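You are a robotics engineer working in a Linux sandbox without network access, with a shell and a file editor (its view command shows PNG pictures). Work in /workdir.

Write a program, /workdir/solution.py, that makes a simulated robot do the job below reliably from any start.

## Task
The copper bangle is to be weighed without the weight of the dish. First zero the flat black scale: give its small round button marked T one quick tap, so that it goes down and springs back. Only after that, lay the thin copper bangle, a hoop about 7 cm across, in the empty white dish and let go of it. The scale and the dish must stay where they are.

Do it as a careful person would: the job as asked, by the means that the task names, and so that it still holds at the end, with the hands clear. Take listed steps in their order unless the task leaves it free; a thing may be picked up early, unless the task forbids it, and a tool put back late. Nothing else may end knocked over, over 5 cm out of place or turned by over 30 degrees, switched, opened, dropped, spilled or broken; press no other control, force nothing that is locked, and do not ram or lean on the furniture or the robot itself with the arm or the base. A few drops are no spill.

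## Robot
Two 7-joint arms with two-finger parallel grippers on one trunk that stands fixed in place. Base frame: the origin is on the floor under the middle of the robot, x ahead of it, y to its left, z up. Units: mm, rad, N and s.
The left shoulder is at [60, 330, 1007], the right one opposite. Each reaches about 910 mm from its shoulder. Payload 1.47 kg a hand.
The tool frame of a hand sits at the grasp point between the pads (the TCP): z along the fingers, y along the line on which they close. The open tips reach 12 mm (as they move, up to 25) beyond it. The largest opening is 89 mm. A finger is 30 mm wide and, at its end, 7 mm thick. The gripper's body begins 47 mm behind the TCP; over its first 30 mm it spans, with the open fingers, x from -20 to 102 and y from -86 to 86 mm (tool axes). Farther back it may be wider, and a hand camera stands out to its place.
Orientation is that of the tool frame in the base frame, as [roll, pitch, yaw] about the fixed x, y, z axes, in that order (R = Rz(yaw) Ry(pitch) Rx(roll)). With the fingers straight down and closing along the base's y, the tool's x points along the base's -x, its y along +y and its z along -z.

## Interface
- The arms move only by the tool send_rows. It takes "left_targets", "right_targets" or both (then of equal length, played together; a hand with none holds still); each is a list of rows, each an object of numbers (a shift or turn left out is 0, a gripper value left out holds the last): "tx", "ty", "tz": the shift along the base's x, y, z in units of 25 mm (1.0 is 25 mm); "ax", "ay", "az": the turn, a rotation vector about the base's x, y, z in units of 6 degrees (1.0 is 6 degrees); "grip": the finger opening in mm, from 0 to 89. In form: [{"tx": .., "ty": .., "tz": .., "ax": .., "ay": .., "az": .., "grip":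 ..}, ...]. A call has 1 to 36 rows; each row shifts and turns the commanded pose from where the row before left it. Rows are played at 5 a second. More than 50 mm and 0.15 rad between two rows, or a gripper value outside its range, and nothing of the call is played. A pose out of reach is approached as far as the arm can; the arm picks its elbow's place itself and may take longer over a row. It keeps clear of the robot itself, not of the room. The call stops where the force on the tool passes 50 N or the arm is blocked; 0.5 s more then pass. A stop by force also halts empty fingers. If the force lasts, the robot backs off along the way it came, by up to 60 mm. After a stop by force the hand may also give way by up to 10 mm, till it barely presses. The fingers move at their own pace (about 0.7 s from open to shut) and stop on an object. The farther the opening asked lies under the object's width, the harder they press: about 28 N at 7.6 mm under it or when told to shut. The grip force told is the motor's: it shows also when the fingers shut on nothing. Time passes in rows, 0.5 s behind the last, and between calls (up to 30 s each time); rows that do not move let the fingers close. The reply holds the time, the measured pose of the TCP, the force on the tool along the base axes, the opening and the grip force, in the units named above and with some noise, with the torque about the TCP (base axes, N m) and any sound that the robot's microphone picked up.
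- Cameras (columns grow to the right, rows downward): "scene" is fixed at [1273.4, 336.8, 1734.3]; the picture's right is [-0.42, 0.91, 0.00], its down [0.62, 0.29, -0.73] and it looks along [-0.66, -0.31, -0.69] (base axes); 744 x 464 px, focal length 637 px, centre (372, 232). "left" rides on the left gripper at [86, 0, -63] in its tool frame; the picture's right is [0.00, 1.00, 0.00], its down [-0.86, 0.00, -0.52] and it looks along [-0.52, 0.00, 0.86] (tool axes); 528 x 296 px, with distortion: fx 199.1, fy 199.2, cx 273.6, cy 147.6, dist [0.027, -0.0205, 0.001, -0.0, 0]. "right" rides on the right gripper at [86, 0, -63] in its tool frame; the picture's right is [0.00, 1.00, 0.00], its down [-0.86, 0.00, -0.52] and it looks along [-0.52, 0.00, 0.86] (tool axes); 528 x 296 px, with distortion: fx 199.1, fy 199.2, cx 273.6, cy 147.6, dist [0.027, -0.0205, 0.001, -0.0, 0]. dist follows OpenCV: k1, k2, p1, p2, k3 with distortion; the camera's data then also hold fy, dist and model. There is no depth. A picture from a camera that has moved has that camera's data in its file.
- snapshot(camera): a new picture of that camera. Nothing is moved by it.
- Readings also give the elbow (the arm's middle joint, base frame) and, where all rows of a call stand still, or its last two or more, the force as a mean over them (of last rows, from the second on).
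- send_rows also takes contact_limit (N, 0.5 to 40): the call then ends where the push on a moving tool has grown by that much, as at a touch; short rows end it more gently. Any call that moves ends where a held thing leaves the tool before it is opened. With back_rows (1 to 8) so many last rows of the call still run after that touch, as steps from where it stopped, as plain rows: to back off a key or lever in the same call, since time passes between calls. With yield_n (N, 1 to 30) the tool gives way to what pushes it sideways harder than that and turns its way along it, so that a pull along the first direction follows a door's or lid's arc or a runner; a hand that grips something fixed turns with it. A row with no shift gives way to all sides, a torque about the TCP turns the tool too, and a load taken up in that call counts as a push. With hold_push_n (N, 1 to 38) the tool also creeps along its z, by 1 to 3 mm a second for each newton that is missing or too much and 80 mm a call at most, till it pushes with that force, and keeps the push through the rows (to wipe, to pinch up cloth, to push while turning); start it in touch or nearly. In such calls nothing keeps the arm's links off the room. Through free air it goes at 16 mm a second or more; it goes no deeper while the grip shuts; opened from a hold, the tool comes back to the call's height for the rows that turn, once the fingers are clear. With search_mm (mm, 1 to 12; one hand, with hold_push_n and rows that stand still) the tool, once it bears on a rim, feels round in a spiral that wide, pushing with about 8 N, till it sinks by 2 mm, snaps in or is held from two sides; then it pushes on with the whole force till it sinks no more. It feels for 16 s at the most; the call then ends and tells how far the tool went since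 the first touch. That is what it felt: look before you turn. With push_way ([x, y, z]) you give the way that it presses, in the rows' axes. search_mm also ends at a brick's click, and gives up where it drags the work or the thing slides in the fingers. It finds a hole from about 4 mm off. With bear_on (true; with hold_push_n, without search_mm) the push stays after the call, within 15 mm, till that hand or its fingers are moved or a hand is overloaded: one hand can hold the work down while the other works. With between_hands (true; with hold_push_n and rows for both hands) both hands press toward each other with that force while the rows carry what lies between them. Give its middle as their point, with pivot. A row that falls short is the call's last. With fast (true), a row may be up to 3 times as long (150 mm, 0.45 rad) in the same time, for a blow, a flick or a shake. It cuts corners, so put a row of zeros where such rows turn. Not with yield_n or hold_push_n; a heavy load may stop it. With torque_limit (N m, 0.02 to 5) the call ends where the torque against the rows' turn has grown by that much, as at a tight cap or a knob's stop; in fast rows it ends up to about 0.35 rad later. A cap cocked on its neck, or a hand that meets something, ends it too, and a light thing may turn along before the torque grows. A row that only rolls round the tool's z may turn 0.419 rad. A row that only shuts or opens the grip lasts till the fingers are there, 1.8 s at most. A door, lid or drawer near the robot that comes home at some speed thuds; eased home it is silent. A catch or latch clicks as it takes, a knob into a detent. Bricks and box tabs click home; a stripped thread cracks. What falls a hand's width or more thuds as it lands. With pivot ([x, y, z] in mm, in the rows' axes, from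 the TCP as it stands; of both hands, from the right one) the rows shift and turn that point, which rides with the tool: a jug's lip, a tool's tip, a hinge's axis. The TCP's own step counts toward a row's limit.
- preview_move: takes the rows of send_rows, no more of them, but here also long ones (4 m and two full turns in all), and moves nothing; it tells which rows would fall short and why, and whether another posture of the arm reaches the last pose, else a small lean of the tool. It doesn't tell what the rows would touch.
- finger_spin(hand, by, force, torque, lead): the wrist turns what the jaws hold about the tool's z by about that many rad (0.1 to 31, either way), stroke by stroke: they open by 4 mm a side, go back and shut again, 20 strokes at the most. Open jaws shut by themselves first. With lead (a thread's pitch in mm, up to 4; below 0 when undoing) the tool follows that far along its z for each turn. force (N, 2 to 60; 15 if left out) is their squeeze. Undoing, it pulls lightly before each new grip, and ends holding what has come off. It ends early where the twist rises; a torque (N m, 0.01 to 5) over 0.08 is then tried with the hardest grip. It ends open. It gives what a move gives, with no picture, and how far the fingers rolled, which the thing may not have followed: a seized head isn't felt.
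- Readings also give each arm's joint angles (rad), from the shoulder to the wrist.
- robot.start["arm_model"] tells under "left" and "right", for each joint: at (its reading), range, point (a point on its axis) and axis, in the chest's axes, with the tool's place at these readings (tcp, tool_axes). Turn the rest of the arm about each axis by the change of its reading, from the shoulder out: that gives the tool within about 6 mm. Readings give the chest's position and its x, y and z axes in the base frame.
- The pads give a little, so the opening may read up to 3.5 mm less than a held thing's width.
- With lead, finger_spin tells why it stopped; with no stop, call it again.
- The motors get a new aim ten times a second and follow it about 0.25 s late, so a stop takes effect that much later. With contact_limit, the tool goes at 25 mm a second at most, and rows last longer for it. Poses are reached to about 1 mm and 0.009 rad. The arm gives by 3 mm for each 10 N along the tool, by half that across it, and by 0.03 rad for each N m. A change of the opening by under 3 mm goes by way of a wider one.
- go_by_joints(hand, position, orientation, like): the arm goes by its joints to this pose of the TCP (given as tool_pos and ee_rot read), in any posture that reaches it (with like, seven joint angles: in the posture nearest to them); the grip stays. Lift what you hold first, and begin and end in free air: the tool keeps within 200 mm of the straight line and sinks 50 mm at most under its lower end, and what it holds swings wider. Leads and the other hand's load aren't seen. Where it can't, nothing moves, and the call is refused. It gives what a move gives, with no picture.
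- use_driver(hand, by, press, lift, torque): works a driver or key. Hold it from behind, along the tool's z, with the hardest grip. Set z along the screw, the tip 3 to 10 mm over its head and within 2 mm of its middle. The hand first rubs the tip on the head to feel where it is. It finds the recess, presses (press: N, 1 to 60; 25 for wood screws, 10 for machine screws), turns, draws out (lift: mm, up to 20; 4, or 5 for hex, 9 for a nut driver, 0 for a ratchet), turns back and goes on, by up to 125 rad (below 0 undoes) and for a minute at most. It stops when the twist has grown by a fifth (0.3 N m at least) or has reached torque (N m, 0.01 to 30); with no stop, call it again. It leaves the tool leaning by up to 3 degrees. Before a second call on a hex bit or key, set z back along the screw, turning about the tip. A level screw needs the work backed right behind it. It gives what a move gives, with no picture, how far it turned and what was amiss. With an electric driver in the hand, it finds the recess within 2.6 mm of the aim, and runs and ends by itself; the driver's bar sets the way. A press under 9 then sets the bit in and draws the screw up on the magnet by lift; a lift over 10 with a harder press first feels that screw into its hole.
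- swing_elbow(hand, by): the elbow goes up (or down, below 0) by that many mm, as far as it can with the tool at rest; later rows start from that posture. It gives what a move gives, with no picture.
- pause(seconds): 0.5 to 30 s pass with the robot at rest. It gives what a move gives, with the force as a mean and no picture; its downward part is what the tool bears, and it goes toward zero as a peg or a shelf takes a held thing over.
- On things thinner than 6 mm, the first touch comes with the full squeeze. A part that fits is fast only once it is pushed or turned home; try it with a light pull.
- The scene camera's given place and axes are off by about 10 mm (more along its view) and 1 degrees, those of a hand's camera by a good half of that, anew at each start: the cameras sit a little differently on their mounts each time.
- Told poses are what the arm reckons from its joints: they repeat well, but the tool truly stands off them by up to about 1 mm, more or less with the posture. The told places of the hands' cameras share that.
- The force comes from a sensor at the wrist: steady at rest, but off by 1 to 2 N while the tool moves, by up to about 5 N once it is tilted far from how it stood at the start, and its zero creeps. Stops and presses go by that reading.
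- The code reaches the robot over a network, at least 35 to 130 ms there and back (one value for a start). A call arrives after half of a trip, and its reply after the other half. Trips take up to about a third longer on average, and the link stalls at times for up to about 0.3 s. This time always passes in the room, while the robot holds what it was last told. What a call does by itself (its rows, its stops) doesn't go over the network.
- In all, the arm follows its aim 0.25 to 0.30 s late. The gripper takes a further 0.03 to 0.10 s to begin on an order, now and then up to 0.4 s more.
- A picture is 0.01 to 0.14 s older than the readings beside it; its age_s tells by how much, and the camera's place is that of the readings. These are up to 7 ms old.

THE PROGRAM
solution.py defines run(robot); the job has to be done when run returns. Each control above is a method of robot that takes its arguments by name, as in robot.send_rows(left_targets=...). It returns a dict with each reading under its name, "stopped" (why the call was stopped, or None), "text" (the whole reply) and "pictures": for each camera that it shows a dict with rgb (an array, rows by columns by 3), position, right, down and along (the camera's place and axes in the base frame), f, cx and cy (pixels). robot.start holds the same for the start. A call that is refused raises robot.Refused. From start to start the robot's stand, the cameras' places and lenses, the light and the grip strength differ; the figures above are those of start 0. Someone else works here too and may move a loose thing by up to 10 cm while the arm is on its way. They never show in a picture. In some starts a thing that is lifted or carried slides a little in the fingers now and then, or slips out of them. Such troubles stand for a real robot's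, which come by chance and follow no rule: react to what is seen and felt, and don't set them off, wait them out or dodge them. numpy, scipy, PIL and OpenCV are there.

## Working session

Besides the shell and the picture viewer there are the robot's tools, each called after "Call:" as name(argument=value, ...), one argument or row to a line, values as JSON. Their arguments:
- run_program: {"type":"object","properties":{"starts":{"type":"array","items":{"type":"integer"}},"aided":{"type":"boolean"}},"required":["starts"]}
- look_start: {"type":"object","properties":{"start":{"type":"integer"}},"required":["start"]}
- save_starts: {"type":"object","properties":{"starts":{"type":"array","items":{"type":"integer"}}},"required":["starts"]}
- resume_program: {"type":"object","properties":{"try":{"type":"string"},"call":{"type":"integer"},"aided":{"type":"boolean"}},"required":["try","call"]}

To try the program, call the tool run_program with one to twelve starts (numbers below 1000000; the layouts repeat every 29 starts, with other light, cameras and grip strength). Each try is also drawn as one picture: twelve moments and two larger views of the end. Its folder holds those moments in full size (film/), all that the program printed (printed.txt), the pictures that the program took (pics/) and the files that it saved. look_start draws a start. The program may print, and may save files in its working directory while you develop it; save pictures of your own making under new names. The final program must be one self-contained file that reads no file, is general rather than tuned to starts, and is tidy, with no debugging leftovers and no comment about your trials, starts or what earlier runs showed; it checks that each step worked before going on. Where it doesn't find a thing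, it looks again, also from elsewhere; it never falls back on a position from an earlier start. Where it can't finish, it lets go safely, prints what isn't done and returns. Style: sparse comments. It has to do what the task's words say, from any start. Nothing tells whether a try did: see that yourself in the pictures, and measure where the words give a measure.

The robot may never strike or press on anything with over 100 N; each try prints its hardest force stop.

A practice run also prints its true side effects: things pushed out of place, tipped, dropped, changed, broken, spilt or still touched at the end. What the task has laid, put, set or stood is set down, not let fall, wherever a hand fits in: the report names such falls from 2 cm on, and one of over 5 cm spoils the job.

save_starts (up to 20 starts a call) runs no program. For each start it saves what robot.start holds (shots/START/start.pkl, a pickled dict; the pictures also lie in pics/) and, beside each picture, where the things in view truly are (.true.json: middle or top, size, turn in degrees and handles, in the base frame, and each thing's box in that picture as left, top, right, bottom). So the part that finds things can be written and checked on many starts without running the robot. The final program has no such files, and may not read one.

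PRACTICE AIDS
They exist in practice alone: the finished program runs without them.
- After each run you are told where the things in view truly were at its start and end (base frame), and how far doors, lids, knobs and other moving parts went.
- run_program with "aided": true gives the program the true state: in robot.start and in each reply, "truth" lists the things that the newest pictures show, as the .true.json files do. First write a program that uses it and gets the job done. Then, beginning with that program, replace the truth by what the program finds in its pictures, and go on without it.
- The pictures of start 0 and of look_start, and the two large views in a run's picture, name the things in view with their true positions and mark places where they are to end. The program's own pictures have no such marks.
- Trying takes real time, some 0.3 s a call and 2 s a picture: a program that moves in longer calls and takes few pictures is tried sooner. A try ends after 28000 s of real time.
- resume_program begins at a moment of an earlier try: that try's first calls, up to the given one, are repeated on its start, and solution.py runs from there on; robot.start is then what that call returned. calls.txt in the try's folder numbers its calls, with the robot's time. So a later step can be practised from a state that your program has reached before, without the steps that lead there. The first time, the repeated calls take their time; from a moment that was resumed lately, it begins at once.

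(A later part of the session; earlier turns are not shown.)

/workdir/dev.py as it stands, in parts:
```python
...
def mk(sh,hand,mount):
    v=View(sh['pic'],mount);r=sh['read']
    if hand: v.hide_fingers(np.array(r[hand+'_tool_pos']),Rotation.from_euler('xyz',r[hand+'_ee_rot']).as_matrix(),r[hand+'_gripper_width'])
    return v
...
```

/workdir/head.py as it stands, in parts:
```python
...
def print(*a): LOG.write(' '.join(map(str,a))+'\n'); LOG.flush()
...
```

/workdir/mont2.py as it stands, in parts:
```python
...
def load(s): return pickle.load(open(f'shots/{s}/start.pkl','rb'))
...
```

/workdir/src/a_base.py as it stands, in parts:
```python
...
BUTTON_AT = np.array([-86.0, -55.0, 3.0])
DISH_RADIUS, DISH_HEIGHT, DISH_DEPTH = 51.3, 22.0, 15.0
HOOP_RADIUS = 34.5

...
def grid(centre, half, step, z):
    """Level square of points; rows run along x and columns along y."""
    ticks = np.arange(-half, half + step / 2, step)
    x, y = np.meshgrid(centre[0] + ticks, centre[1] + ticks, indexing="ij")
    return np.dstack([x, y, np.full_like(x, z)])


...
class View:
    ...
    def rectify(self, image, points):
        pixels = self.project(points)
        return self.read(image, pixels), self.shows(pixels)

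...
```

```bash
cd /workdir && cat head.py && cat aided3.py | sed -n '1,400p' && cat dev.py && cat t1.py && cat sh.py
```

```text
import numpy as np, pickle
LOG=open('log.txt','w')
def print(*a): LOG.write(' '.join(map(str,a))+'\n'); LOG.flush()
from scipy.spatial.transform import Rotation as Rot
DOWN=np.diag([-1.,1,-1])
UP=np.array([0,0,1.])
def Rz(a): return Rot.from_euler('z',a,degrees=True).as_matrix()
def az(a): return np.array([np.cos(np.radians(a)),np.sin(np.radians(a)),0])
def lean(a,t): return Rot.from_rotvec(np.cross(-UP,az(a))*np.radians(t)).as_matrix()
class B:
    def __init__(s,robot):
        s.r=robot; s.last=robot.start; s.cmd={h:s.pose(h) for h in('left','right')}; s.shots={}; s.T={}; s.note(robot.start)
    def note(s,r):
        for t in r.get('truth') or []:
            if 'centre' in t: s.T[t['name']]=t
    def pose(s,h): return np.array(s.last[h+'_tool_pos']),Rot.from_euler('xyz',s.last[h+'_ee_rot']).as_matrix()
    def rows(s,h,rows,**k):
        r=s.r.send_rows(**{h+'_targets':rows},**k); s.last=r
        extra=[l for l in r['text'].split('\n') if not l.startswith(('t:','left_','right_','chest','left joints','right joints'))]
        print(h[0],r['t'],r[h+'_tool_pos'],r[h+'_force'],r[h+'_gripper_width'],r[h+'_grasp_force'],[e[:150] for e in extra])
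        return r
    def move(s,h,p,R=None,grip=None,step=40,turn=.14,**k):
        p0,R0=s.cmd[h]; d=np.array(p)-p0
        R=R0 if R is None else R
        w=Rot.from_matrix(R@R0.T).as_rotvec()
        n=int(max(1,np.ceil(np.linalg.norm(d)/step),np.ceil(np.linalg.norm(w)/turn)))
        row=dict(zip(['tx','ty','tz','ax','ay','az'],map(float,np.r_[d/n/25,np.degrees(w)/n/6])))
        if grip is not None: row['grip']=grip
        s.cmd[h]=(np.array(p,float),R)
        while n>0:
            r=s.rows(h,[row]*min(n,36),**k); n-=36
            if r['stopped']: s.cmd[h]=s.pose(h); break
        return r
    def snap(s,c,name):
        r=s.r.snapshot(camera=c); s.note(r)
        s.shots[name]=dict(pic=r['pictures'][c],truth=r.get('truth'),read={k:v for k,v in s.last.items() if k not in('pictures','truth')})
        pickle.dump(s.shots,open('shots.pkl','wb'))
        print('snap',name,[(t['name'][:13],t['centre'],t.get('tilt')) for t in r.get('truth') or [] if 'centre' in t and t['name'] in('copper bangle','trinket dish','bench scale')])
        return r
    def joints(s,h,p,yaw):
        sg=1 if h=='left' else -1
        a=np.arctan2(p[1]-330*sg,p[0]-60);R=Rz(yaw)@DOWN
        like=[-sg*a,.2,0,1.9,0,1.2,-np.pi+sg*(np.radians(yaw)-a)]
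        r=s.r.go_by_joints(hand=h,position=[float(v) for v in p],orientation=Rot.from_matrix(R).as_euler('xyz').tolist(),like=[float(v) for v in like])
        print('joints',h,r['t'],s.last[h+'_joint angles'],'->',r[h+'_joint angles'],r[h+'_tool_pos'],r['stopped']);s.last=r;s.cmd[h]=(np.array(p,float),R)
    def view(s,h,c,yaw,dist,off,tl,name,grip=None):
        R=lean(yaw,tl)@Rz(yaw)@DOWN
        cam=c+dist*(UP*np.cos(np.radians(off))-az(yaw)*np.sin(np.radians(off)))
        s.move(h,cam-R@[86,0,-63],R,grip=grip);s.snap(h,name)
import numpy as np, pickle
LOG=open('log.txt','w')
def print(*a): LOG.write(' '.join(map(str,a))+'\n'); LOG.flush()
from scipy.spatial.transform import Rotation as Rot
DOWN=np.diag([-1.,1,-1])
UP=np.array([0,0,1.])
def Rz(a): return Rot.from_euler('z',a,degrees=True).as_matrix()
def az(a): return np.array([np.cos(np.radians(a)),np.sin(np.radians(a)),0])
def lean(a,t): return Rot.from_rotvec(np.cross(-UP,az(a))*np.radians(t)).as_matrix()
class B:
    def __init__(s,robot):
        s.r=robot; s.last=robot.start; s.cmd={h:s.pose(h) for h in('left','right')}; s.shots={}; s.T={}; s.note(robot.start)
    def note(s,r):
        for t in r.get('truth') or []:
            if 'centre' in t: s.T[t['name']]=t
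    def pose(s,h): return np.array(s.last[h+'_tool_pos']),Rot.from_euler('xyz',s.last[h+'_ee_rot']).as_matrix()
    def rows(s,h,rows,**k):
        r=s.r.send_rows(**{h+'_targets':rows},**k); s.last=r
        extra=[l for l in r['text'].split('\n') if not l.startswith(('t:','left_','right_','chest','left joints','right joints'))]
        print(h[0],r['t'],r[h+'_tool_pos'],r[h+'_force'],r[h+'_gripper_width'],r[h+'_grasp_force'],[e[:150] for e in extra])
        return r
    def move(s,h,p,R=None,grip=None,step=40,turn=.14,**k):
        p0,R0=s.cmd[h]; d=np.array(p)-p0
        R=R0 if R is None else R
        w=Rot.from_matrix(R@R0.T).as_rotvec()
        n=int(max(1,np.ceil(np.linalg.norm(d)/step),np.ceil(np.linalg.norm(w)/turn)))
        row=dict(zip(['tx','ty','tz','ax','ay','az'],map(float,np.r_[d/n/25,np.degrees(w)/n/6])))
        if grip is not None: row['grip']=grip
        s.cmd[h]=(np.array(p,float),R)
        while n>0:
            r=s.rows(h,[row]*min(n,36),**k); n-=36
            if r['stopped']: s.cmd[h]=s.pose(h); break
        return r
    def snap(s,c,name):
        r=s.r.snapshot(camera=c); s.note(r)
        s.shots[name]=dict(pic=r['pictures'][c],truth=r.get('truth'),read={k:v for k,v in s.last.items() if k not in('pictures','truth')})
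        pickle.dump(s.shots,open('shots.pkl','wb'))
        print('snap',name,[(t['name'][:13],t['centre'],t.get('tilt')) for t in r.get('truth') or [] if 'centre' in t and t['name'] in('copper bangle','trinket dish','bench scale')])
        return r
    def joints(s,h,p,yaw):
        sg=1 if h=='left' else -1
        a=np.arctan2(p[1]-330*sg,p[0]-60);R=Rz(yaw)@DOWN
        like=[-sg*a,.2,0,1.9,0,1.2,-np.pi+sg*(np.radians(yaw)-a)]
        r=s.r.go_by_joints(hand=h,position=[float(v) for v in p],orientation=Rot.from_matrix(R).as_euler('xyz').tolist(),like=[float(v) for v in like])
        print('joints',h,r['t'],s.last[h+'_joint angles'],'->',r[h+'_joint angles'],r[h+'_tool_pos'],r['stopped']);s.last=r;s.cmd[h]=(np.array(p,float),R)
    def view(s,h,c,yaw,dist,off,tl,name,grip=None):
        R=lean(yaw,tl)@Rz(yaw)@DOWN
        cam=c+dist*(UP*np.cos(np.radians(off))-az(yaw)*np.sin(np.radians(off)))
        s.move(h,cam-R@[86,0,-63],R,grip=grip);s.snap(h,name)

def run(robot):
    b=B(robot);T=b.T
    pos=lambda n:np.array(T[n]['centre'])
    bt=pos('bench scale tare button')+[0,0,2]
    b.joints('right',bt+[30,0,180],-30); b.snap('right','r0')
    b.view('right',bt+[20,40,0],-30,170,15,-15,'r1',grip=0)
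    bt=pos('bench scale tare button')+[0,0,2]
    R=Rz(-30)@DOWN
    b.move('right',bt+[0,0,70],R); b.snap('right','r1b')
    b.move('right',bt+[0,0,36],R)
    r=b.rows('right',[{'tz':-.16}]*6+[{'tz':1.2}],contact_limit=3,back_rows=1); b.cmd['right']=b.pose('right')
    b.view('right',bt+[20,40,0],-30,170,15,-15,'r2')
    b.move('right',[450,-400,1000],R)
    c=pos('copper bangle')
    b.joints('left',c+[0,30,190],45); b.snap('left','l0')
    for i,v in enumerate([(45,150,15,-15),(110,165,25,10),(175,150,15,-15)]):
        b.view('left',c,*v,'l%d'%(i+1),grip=20)
    c=pos('copper bangle')
    phi=45;R=Rz(phi+90)@DOWN;g=c+az(phi)*33.7
    b.move('left',g+UP*60,R); b.snap('left','over')
    b.move('left',g+UP*28,R,step=5,contact_limit=4)
    b.move('left',g+UP*14,R,step=1,contact_limit=4)
    p=b.pose('left')[0];print('floor',p)
    b.move('left',p-UP*1,R)
    b.rows('left',[{'grip':0}])
    def lost(r):
        if r['stopped'] or r['left_gripper_width']<3:
            print('LOST');b.snap('left','lost');b.snap('scene','slost');b.move('left',b.cmd['left'][0]+UP*70);b.snap('left','lost2');return True
    g=b.cmd['left'][0].copy();g[2]=825
    if lost(b.move('left',g,step=15)):return
    b.snap('left','lift')
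    d=pos('trinket dish');sh=22.7
    v=d[:2]-[60,330];a=np.degrees(np.arctan2(v[1],v[0]));r=np.linalg.norm(v)-sh
    t=next(t for t in np.arange(12,40,.5) if 649+76*np.cos(np.radians(t))+247*np.sin(np.radians(t))>r+6)
    print('tilt',t,r,a)
    R2=lean(a,t)@Rz(a-90)@DOWN
    tip=d-az(a)*sh;tip[2]=778+11.3*np.sin(np.radians(t))
    e=tip-R2[:,2]*24.5
    w=Rot.from_matrix(R2@R.T).as_rotvec()
    for k in (2.4,3):
        if lost(b.move('left',g+(e+UP*30-g)*k/3,Rot.from_rotvec(w*k/3).as_matrix()@R,step=25)):return
        b.snap('left','carry%d'%k)
    tip[:2]=(pos('trinket dish')-az(a)*sh)[:2]
    e=tip-R2[:,2]*24.5
    b.move('left',e+UP*8,R2,step=5)
    b.move('left',e,R2,step=1,contact_limit=1.2)
    b.snap('left','touch')
    b.move('left',b.cmd['left'][0]+az(a)*1,grip=14);b.snap('left','open')
    b.move('left',b.cmd['left'][0]-R2[:,2]*60,step=10);b.snap('left','after')
    b.move('left',[480,150,950],R2)
    b.view('right',d,-30,190,15,-15,'r3')
    b.move('right',[450,-400,1000],Rz(-30)@DOWN)
import pickle,glob,time,sys,json
for f in sorted(glob.glob('/workdir/src/[ab]_*.py')): exec(open(f).read())
np.set_printoptions(precision=1,suppress=True,linewidth=170)
def mk(sh,hand,mount):
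    v=View(sh['pic'],mount);r=sh['read']
    if hand: v.hide_fingers(np.array(r[hand+'_tool_pos']),Rotation.from_euler('xyz',r[hand+'_ee_rot']).as_matrix(),r[hand+'_gripper_width'])
    return v
def tr(sh,name):
    for t in sh['truth']:
        if t['name']==name and 'centre' in t: return np.array(t['centre'])
from dev import *
for d in sorted(glob.glob('runs/007_*')):
    S=pickle.load(open(d+'/shots.pkl','rb'));m=np.zeros(6)
    V={n:mk(S[n],'left',m) for n in S if n[0]!='r'}
    c=tr(S['l1'],'copper bangle');t0=time.time()
    vs=[V[n] for n in('l0','l1','l2','l3')]
    ok=calibrate(vs,c+[3,-2,4]);t1=time.time()
    p,s=fit_hoop(vs,np.r_[c+[2,2,-2],0,0])
    q,s2=fit_outline(vs,lambda p:circle(p[:3],p[3:5],p[5]),np.r_[p,34.5],copper_line,(3,2),np.full(6,20.))
    p1,s1=fit_hoop([V['over']],p)
    dd=tr(S['carry3'],'trinket dish')+[0,0,11]
    e,se=fit_dish([V['carry2'],V['carry3']],dd+[5,-5,2])
    e2,se2=fit_outline([V['carry2'],V['carry3']],lambda p:circle(p[:3],(0,0),p[3]),np.r_[e,51],light_inside,(3,2),np.full(4,20.))
    print(d[9:],ok,m,'%.1fs'%(t1-t0),'hoop',p-np.r_[c,0,0],round(s,2),'r %.1f'%q[5],'over',(p1-p)[:3],round(s1,2),'dish',e-dd,round(se,2),'r %.1f'%e2[3])
import pickle,numpy as np,cv2,sys
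S=pickle.load(open(sys.argv[1]+'/shots.pkl','rb'));names=sys.argv[2:] or list(S)
o=[]
for n in names:
    if n not in S: continue
    im=cv2.resize(S[n]['pic']['rgb'],(660,370) if len(names)>6 else (950,533),interpolation=cv2.INTER_CUBIC).copy();cv2.putText(im,n,(5,20),0,.7,(255,255,0),2);o.append(im)
k=3 if len(names)>6 else 2
while len(o)%k:o.append(o[0]*0)
cv2.imwrite('pics/a.png',np.vstack([np.hstack(o[i:i+k]) for i in range(0,len(o),k)])[...,::-1])
```

```bash
cd /workdir && python3 sh.py runs/007_start8 r0 r1 r1b r2 l0 l1 over lift carry2 carry3 after r3; ls shots/0 shots/0/pics; python3 -c "
import json;print(json.dumps(json.load(open('shots/0/pics/000_scene.true.json')))[:5000])"
```

```text
shots/0:
pics
start.pkl

shots/0/pics:
000_left.json
000_left.png
000_left.true.json
000_right.json
000_right.png
000_right.true.json
000_scene.json
000_scene.png
000_scene.true.json
{"time_s": 0.0, "things": [{"name": "bench scale tare button", "centre": [534.0, -275.0, 769.0], "handles": [[534.0, -275.0, 771.0]], "moves": "slides", "axis": [0.0, 0.0, -1.0], "now": -0.0, "shut_open": [0.0, 2.0], "box": [279, 264, 287, 270]}, {"name": "copper bangle", "centre": [547.0, 200.0, 756.0], "size": [76.0, 76.0, 7.0], "yaw": -90.0, "tilt": 0, "foot_top_z": [753.0, 760.0], "box": [477, 337, 519, 371]}, {"name": "trinket dish", "top": [648.0, -220.0, 775.0], "size": [62.0, 62.0], "yaw": -90.0}, {"name": "bench scale", "centre": [620.0, -220.0, 759.0], "size": [170.0, 220.0, 18.0], "yaw": -90.0, "tilt": 0, "foot_top_z": [750.0, 768.0], "box": [220, 258, 344, 359]}, {"name": "trinket dish", "centre": [648.0, -220.0, 779.0], "size": [104.0, 101.0, 22.0], "yaw": -90.0, "tilt": 0, "foot_top_z": [768.0, 790.0], "box": [248, 287, 302, 329]}, {"name": "green stone pendant", "centre": [531.0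, 135.0, 759.0], "size": [31.0, 45.0, 9.0], "yaw": -90.0, "tilt": 0, "foot_top_z": [754.0, 763.0], "box": [461, 326, 473, 346]}, {"name": "turquoise shell pendant", "centre": [530.0, 82.0, 757.0], "size": [27.0, 43.0, 7.0], "yaw": -90.0, "tilt": 0, "foot_top_z": [754.0, 761.0], "box": [436, 319, 452, 335]}, {"name": "dolphin charm", "centre": [536.0, 103.0, 756.0], "size": [19.0, 20.0, 3.0], "yaw": -90.0, "tilt": 0, "foot_top_z": [754.0, 757.0], "box": [446, 328, 456, 337]}, {"name": "seahorse charm", "centre": [559.0, 108.0, 758.0], "size": [19.0, 30.0, 7.0], "yaw": -90.0, "tilt": 0, "foot_top_z": [754.0, 761.0], "box": [444, 336, 456, 347]}, {"name": "linen liner", "centre": [552.0, 100.0, 753.0], "size": [88.0, 85.0, 1.0], "yaw": -90.0, "tilt": 0, "foot_top_z": [753.0, 754.0], "box": [417, 315, 478, 363]}, {"name": "lapis pendant", "centre": [572.0, 132.0, 758.0], "size": [36.0, 38.0, 9.0], "yaw": -90.0, "tilt": 0, "foot_top_z": [754.0, 763.0], "box": [450, 342, 469, 359]}, {"name": "linen liner", "centre": [552.0, 202.0, 754.0], "size": [88.0, 85.0, 1.0], "yaw": -90.0, "tilt": 0, "foot_top_z": [753.0, 754.0], "box": [467, 332, 530, 384]}, {"name": "copper sun charm", "centre": [566.0, 85.0, 758.0], "size": [27.0, 27.0, 7.0], "yaw": -90.0, "tilt": 0, "foot_top_z": [754.0, 761.0], "box": [429, 335, 444, 346]}, {"name": "malachite sun pendant", "centre": [535.0, 28.0, 758.0], "size": [30.0, 30.0, 8.0], "yaw": -90.0, "tilt": 0, "foot_top_z": [754.0, 762.0], "box": [408, 313, 423, 324]}, {"name": "fish bead", "centre": [576.0, 62.0, 757.0], "size": [19.0, 27.0, 7.0], "yaw": -90.0, "tilt": 0, "foot_top_z": [754.0, 761.0], "box": [418, 333, 428, 345]}, {"name": "ray charm", "centre": [594.0, 105.0, 755.0], "size": [29.0, 26.0, 3.0], "yaw": -90.0, "tilt": 0, "foot_top_z": [754.0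, 757.0], "box": [436, 348, 449, 359]}]}
```

View /workdir/pics/a.png

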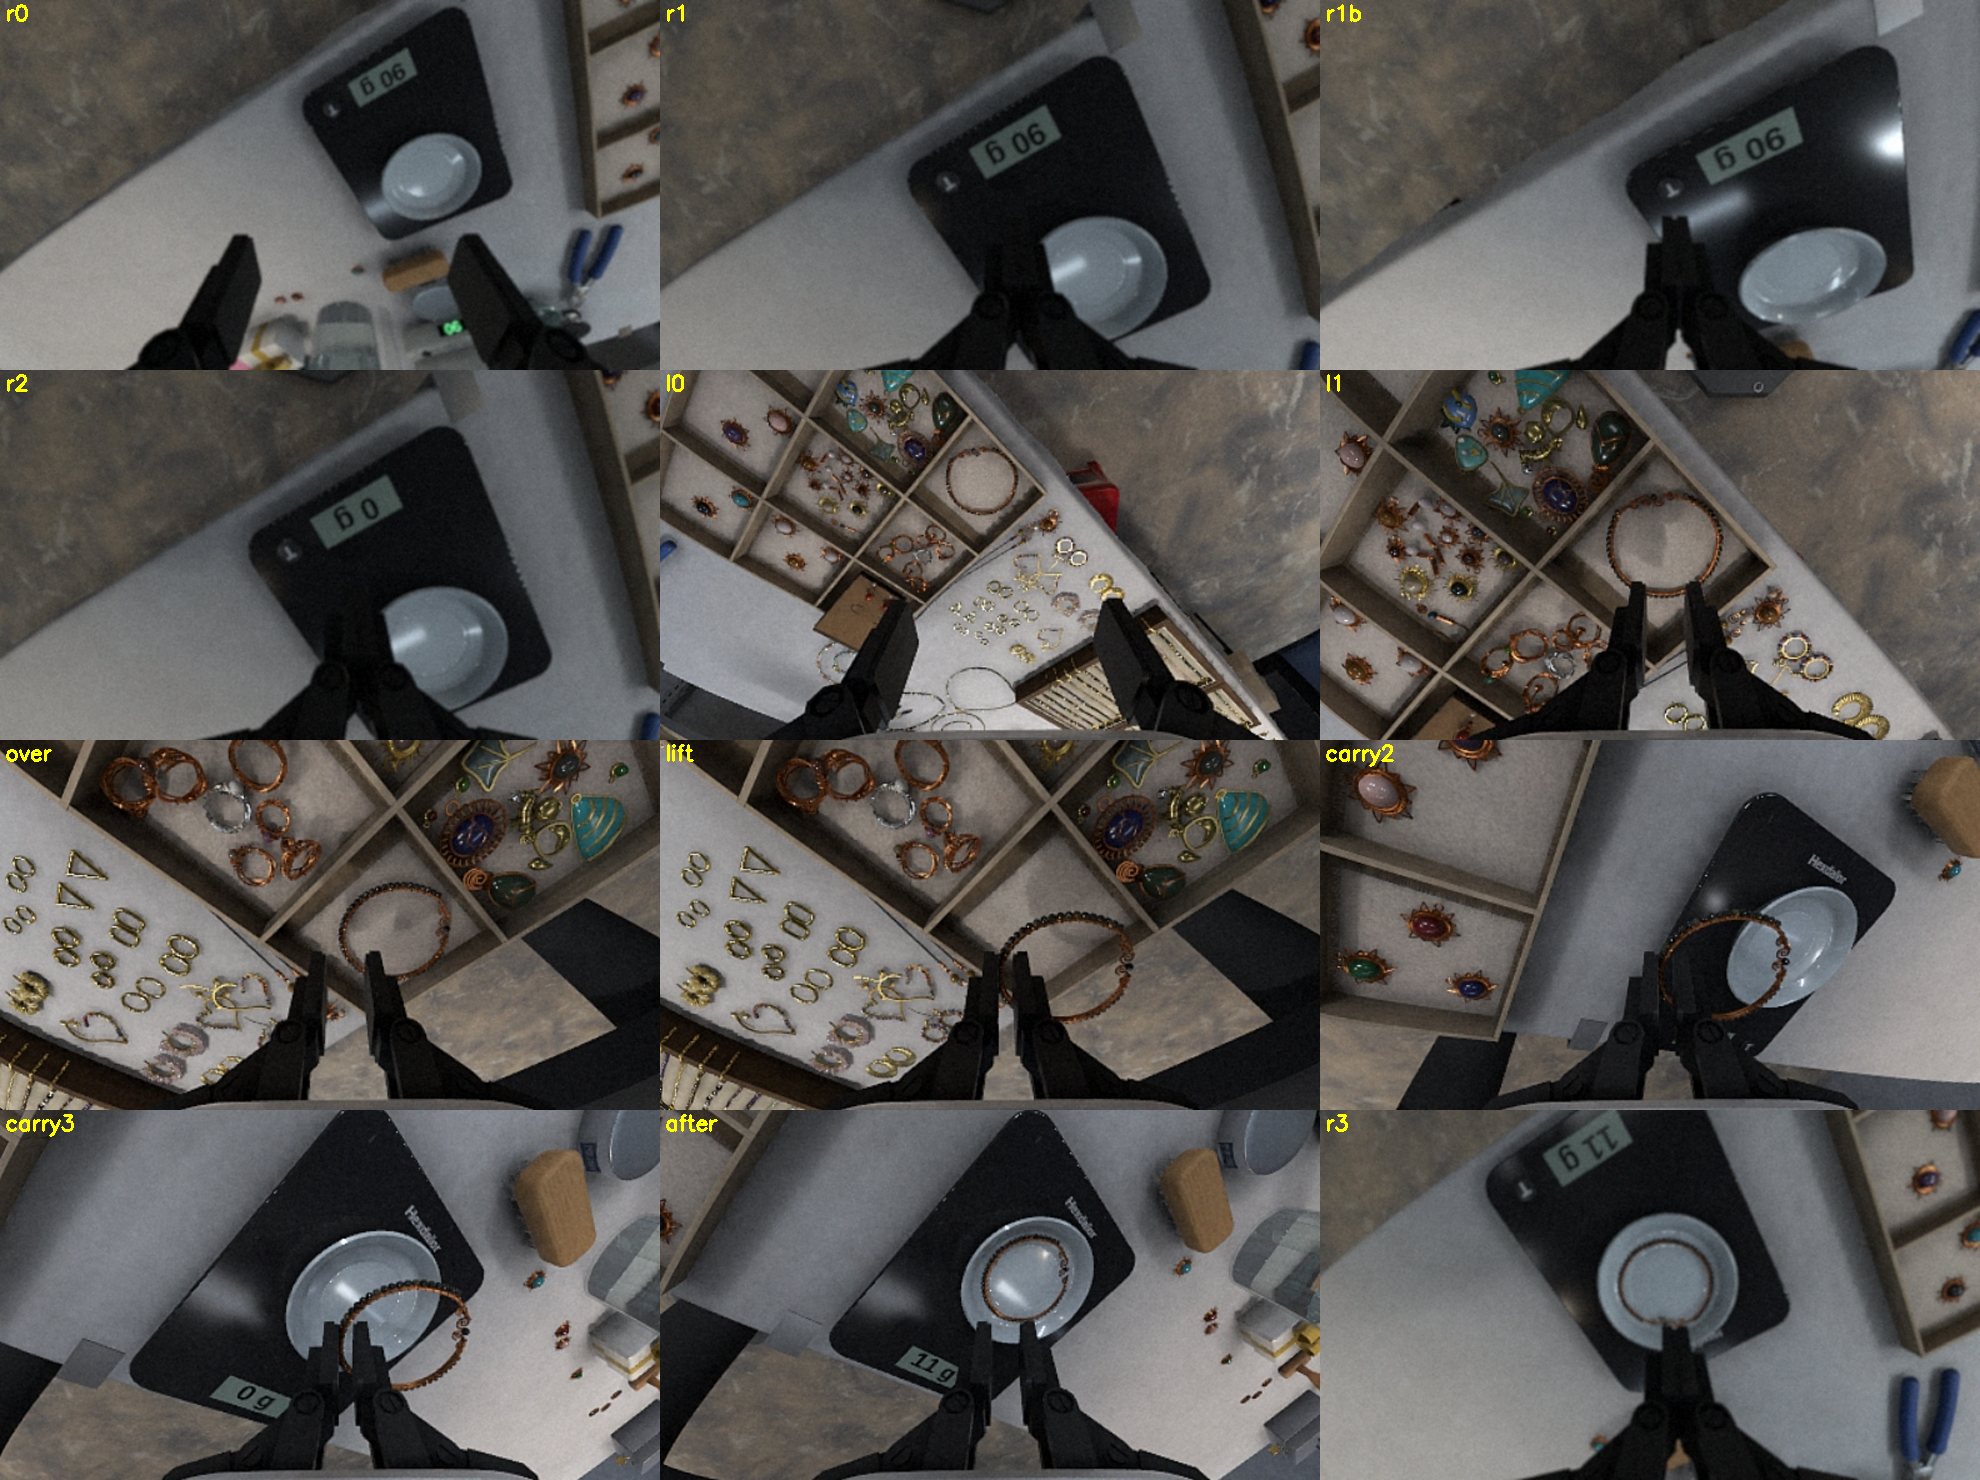

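View /workdir/start0/pics/000_scene.png

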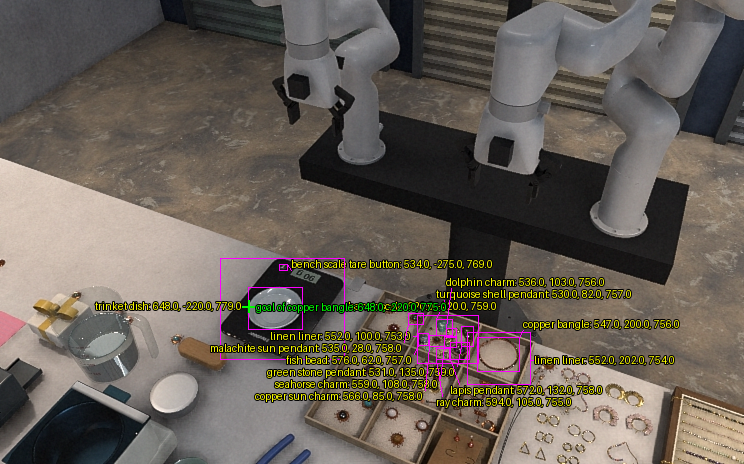

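```bash
cd /workdir && grep -n -i -A3 "reach" runs/007_*/log.txt | cut -c1-330 | head -30; python3 -c "
import pickle
s=pickle.load(open('shots/0/start.pkl','rb'));print([k for k in s]);print({k:(v if k!='rgb' else v.shape) for k,v in s['pictures']['left'].items()})"
```

```text
runs/007_start11/log.txt:42:r 48.0 [707.5, -183.4, 882.2] [0.2, -0.1, -0.5] 0.0 23.0 ['right hand out of reach, approached as far as the arm can: row 10 (row 10: the arm is stretched; short by 9.0 mm and 0.0 rad)']
runs/007_start11/log.txt-43-snap r3 [('copper bangle', [698.0, -170.0, 777.0], 0), ('bench scale', [670.0, -170.0, 759.0], 0), ('trinket dish', [696.0, -169.0, 779.0], 0)]
runs/007_start11/log.txt-44-r 51.5 [443.6, -406.1, 1004.4] [-0.3, -0.2, 0.0] 0.0 21.9 []
--
runs/007_start3/log.txt:42:r 51.0 [706.6, -185.3, 882.9] [-0.3, -0.4, -0.2] 0.0 22.6 ['right hand out of reach, approached as far as the arm can: row 10 (row 10: the arm is stretched; short by 11.0 mm and 0.0 rad)']
runs/007_start3/log.txt-43-snap r3 [('copper bangle', [698.0, -170.0, 777.0], 0), ('bench scale', [670.0, -170.0, 759.0], 0), ('trinket dish', [697.0, -169.0, 779.0], 0)]
runs/007_start3/log.txt-44-r 54.1 [443.2, -406.8, 1004.0] [0.3, 0.0, 0.5] 0.0 23.0 []
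--
runs/007_start7/log.txt:42:r 53.3 [706.2, -182.9, 881.7] [-0.1, 0.2, -0.4] 0.0 22.2 ['right hand out of reach, approached as far as the arm can: row 10 (row 10: the arm is stretched; short by 10.0 mm and 0.0 rad)']
runs/007_start7/log.txt-43-snap r3 [('copper bangle', [698.0, -170.0, 777.0], 0), ('bench scale', [670.0, -170.0, 759.0], 0), ('trinket dish', [696.0, -168.0, 779.0], 0)]
runs/007_start7/log.txt-44-r 56.4 [442.4, -405.6, 1003.9] [0.0, -0.4, 0.0] 0.0 22.5 []
--
runs/007_start9/log.txt:42:r 50.2 [699.2, -142.6, 885.7] [0.3, 0.0, 0.0] 0.0 23.0 ['right hand out of reach, approached as far as the arm can: row 10 (row 10: the arm is stretched; short by 21.0 mm and 0.017 rad)']
runs/007_start9/log.txt-43-snap r3 [('copper bangle', [699.0, -120.0, 777.0], 0), ('bench scale', [670.0, -120.0, 759.0], 0), ('trinket dish', [696.0, -119.0, 779.0], 0)]
runs/007_start9/log.txt-44-r 54.0 [436.7, -413.5, 1007.4] [0.1, 0.1, 0.1] 0.0 22.9 []
['stopped', 'text', 't', 'left_tool_pos', 'left_ee_rot', 'left_force', 'left_ft_torque', 'left_gripper_width', 'left_grasp_force', 'left_joint angles', 'left_elbow', 'right_tool_pos', 'right_ee_rot', 'right_force', 'right_ft_torque', 'right_gripper_width', 'right_grasp_force', 'right_joint angles', 'right_elbow', 'chest position', 'chest axes', 'pictures', 'arm_model']
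{'position': array([ 354.3,  140.6, 1118.4]), 'right': array([-0.0057,  1.    , -0.001 ]), 'down': array([0.8564, 0.0055, 0.5163]), 'along': array([ 0.5163,  0.0022, -0.8564]), 'f': 199.1, 'cx': 273.6, 'cy': 147.6, 'fy': 199.2, 'dist': array([ 0.027 , -0.0205,  0.001 , -0.    ,  0.    ]), 'model': 'radial', 'age_s': 0.048, 'rgb': (296, 528, 3)}
```

```bash
cd /workdir && sed -i 's/= 51.3, 22.0, 15.0/= 52.0, 22.0, 15.0/; s/HOOP_RADIUS = 34.5/HOOP_RADIUS = 34.9/' src/a_base.py && cat >> dev.py <<'EOF'
def start(n):
    s=pickle.load(open('/workdir/shots/%d/start.pkl'%n,'rb'))
    T={}
    for c in ('scene','left','right'):
        for t in json.load(open('/workdir/shots/%d/pics/000_%s.true.json'%(n,c)))['things']:
            if 'centre' in t: T[t['name']]=np.array(t['centre'])
    V={c:mk(dict(pic=s['pictures'][c],read=s),None if c=='scene' else c,None) for c in ('scene','left','right')}
    return s,V,T
def top(v,rgb,c,half,step,z):
    im,ok=v.rectify(np.asarray(rgb,np.float32),grid(c,half,step,z));im[~ok]*=.3
    return np.clip(im,0,255).astype(np.uint8)[::-1,::-1]
def save(ims,k,name='pics/a.png'):
    ims=[np.dstack([i]*3) if i.ndim==2 else i for i in ims]
    while len(ims)%k: ims.append(ims[0]*0)
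    cv2.imwrite('/workdir/'+name,np.vstack([np.hstack(ims[i:i+k]) for i in range(0,len(ims),k)])[...,::-1])
EOF
cat > t2.py <<'EOF'
from dev import *
o=[]
for n in (0,1,2,5,14,21):
    s,V,T=start(n)
    for c in ('scene','left','right'):
        o.append(top(V[c],s['pictures'][c]['rgb'],(650,0),560,2.2,760)[80:-100])
save(o,3)
EOF
python3 t2.py
```

```text
(no output)
```

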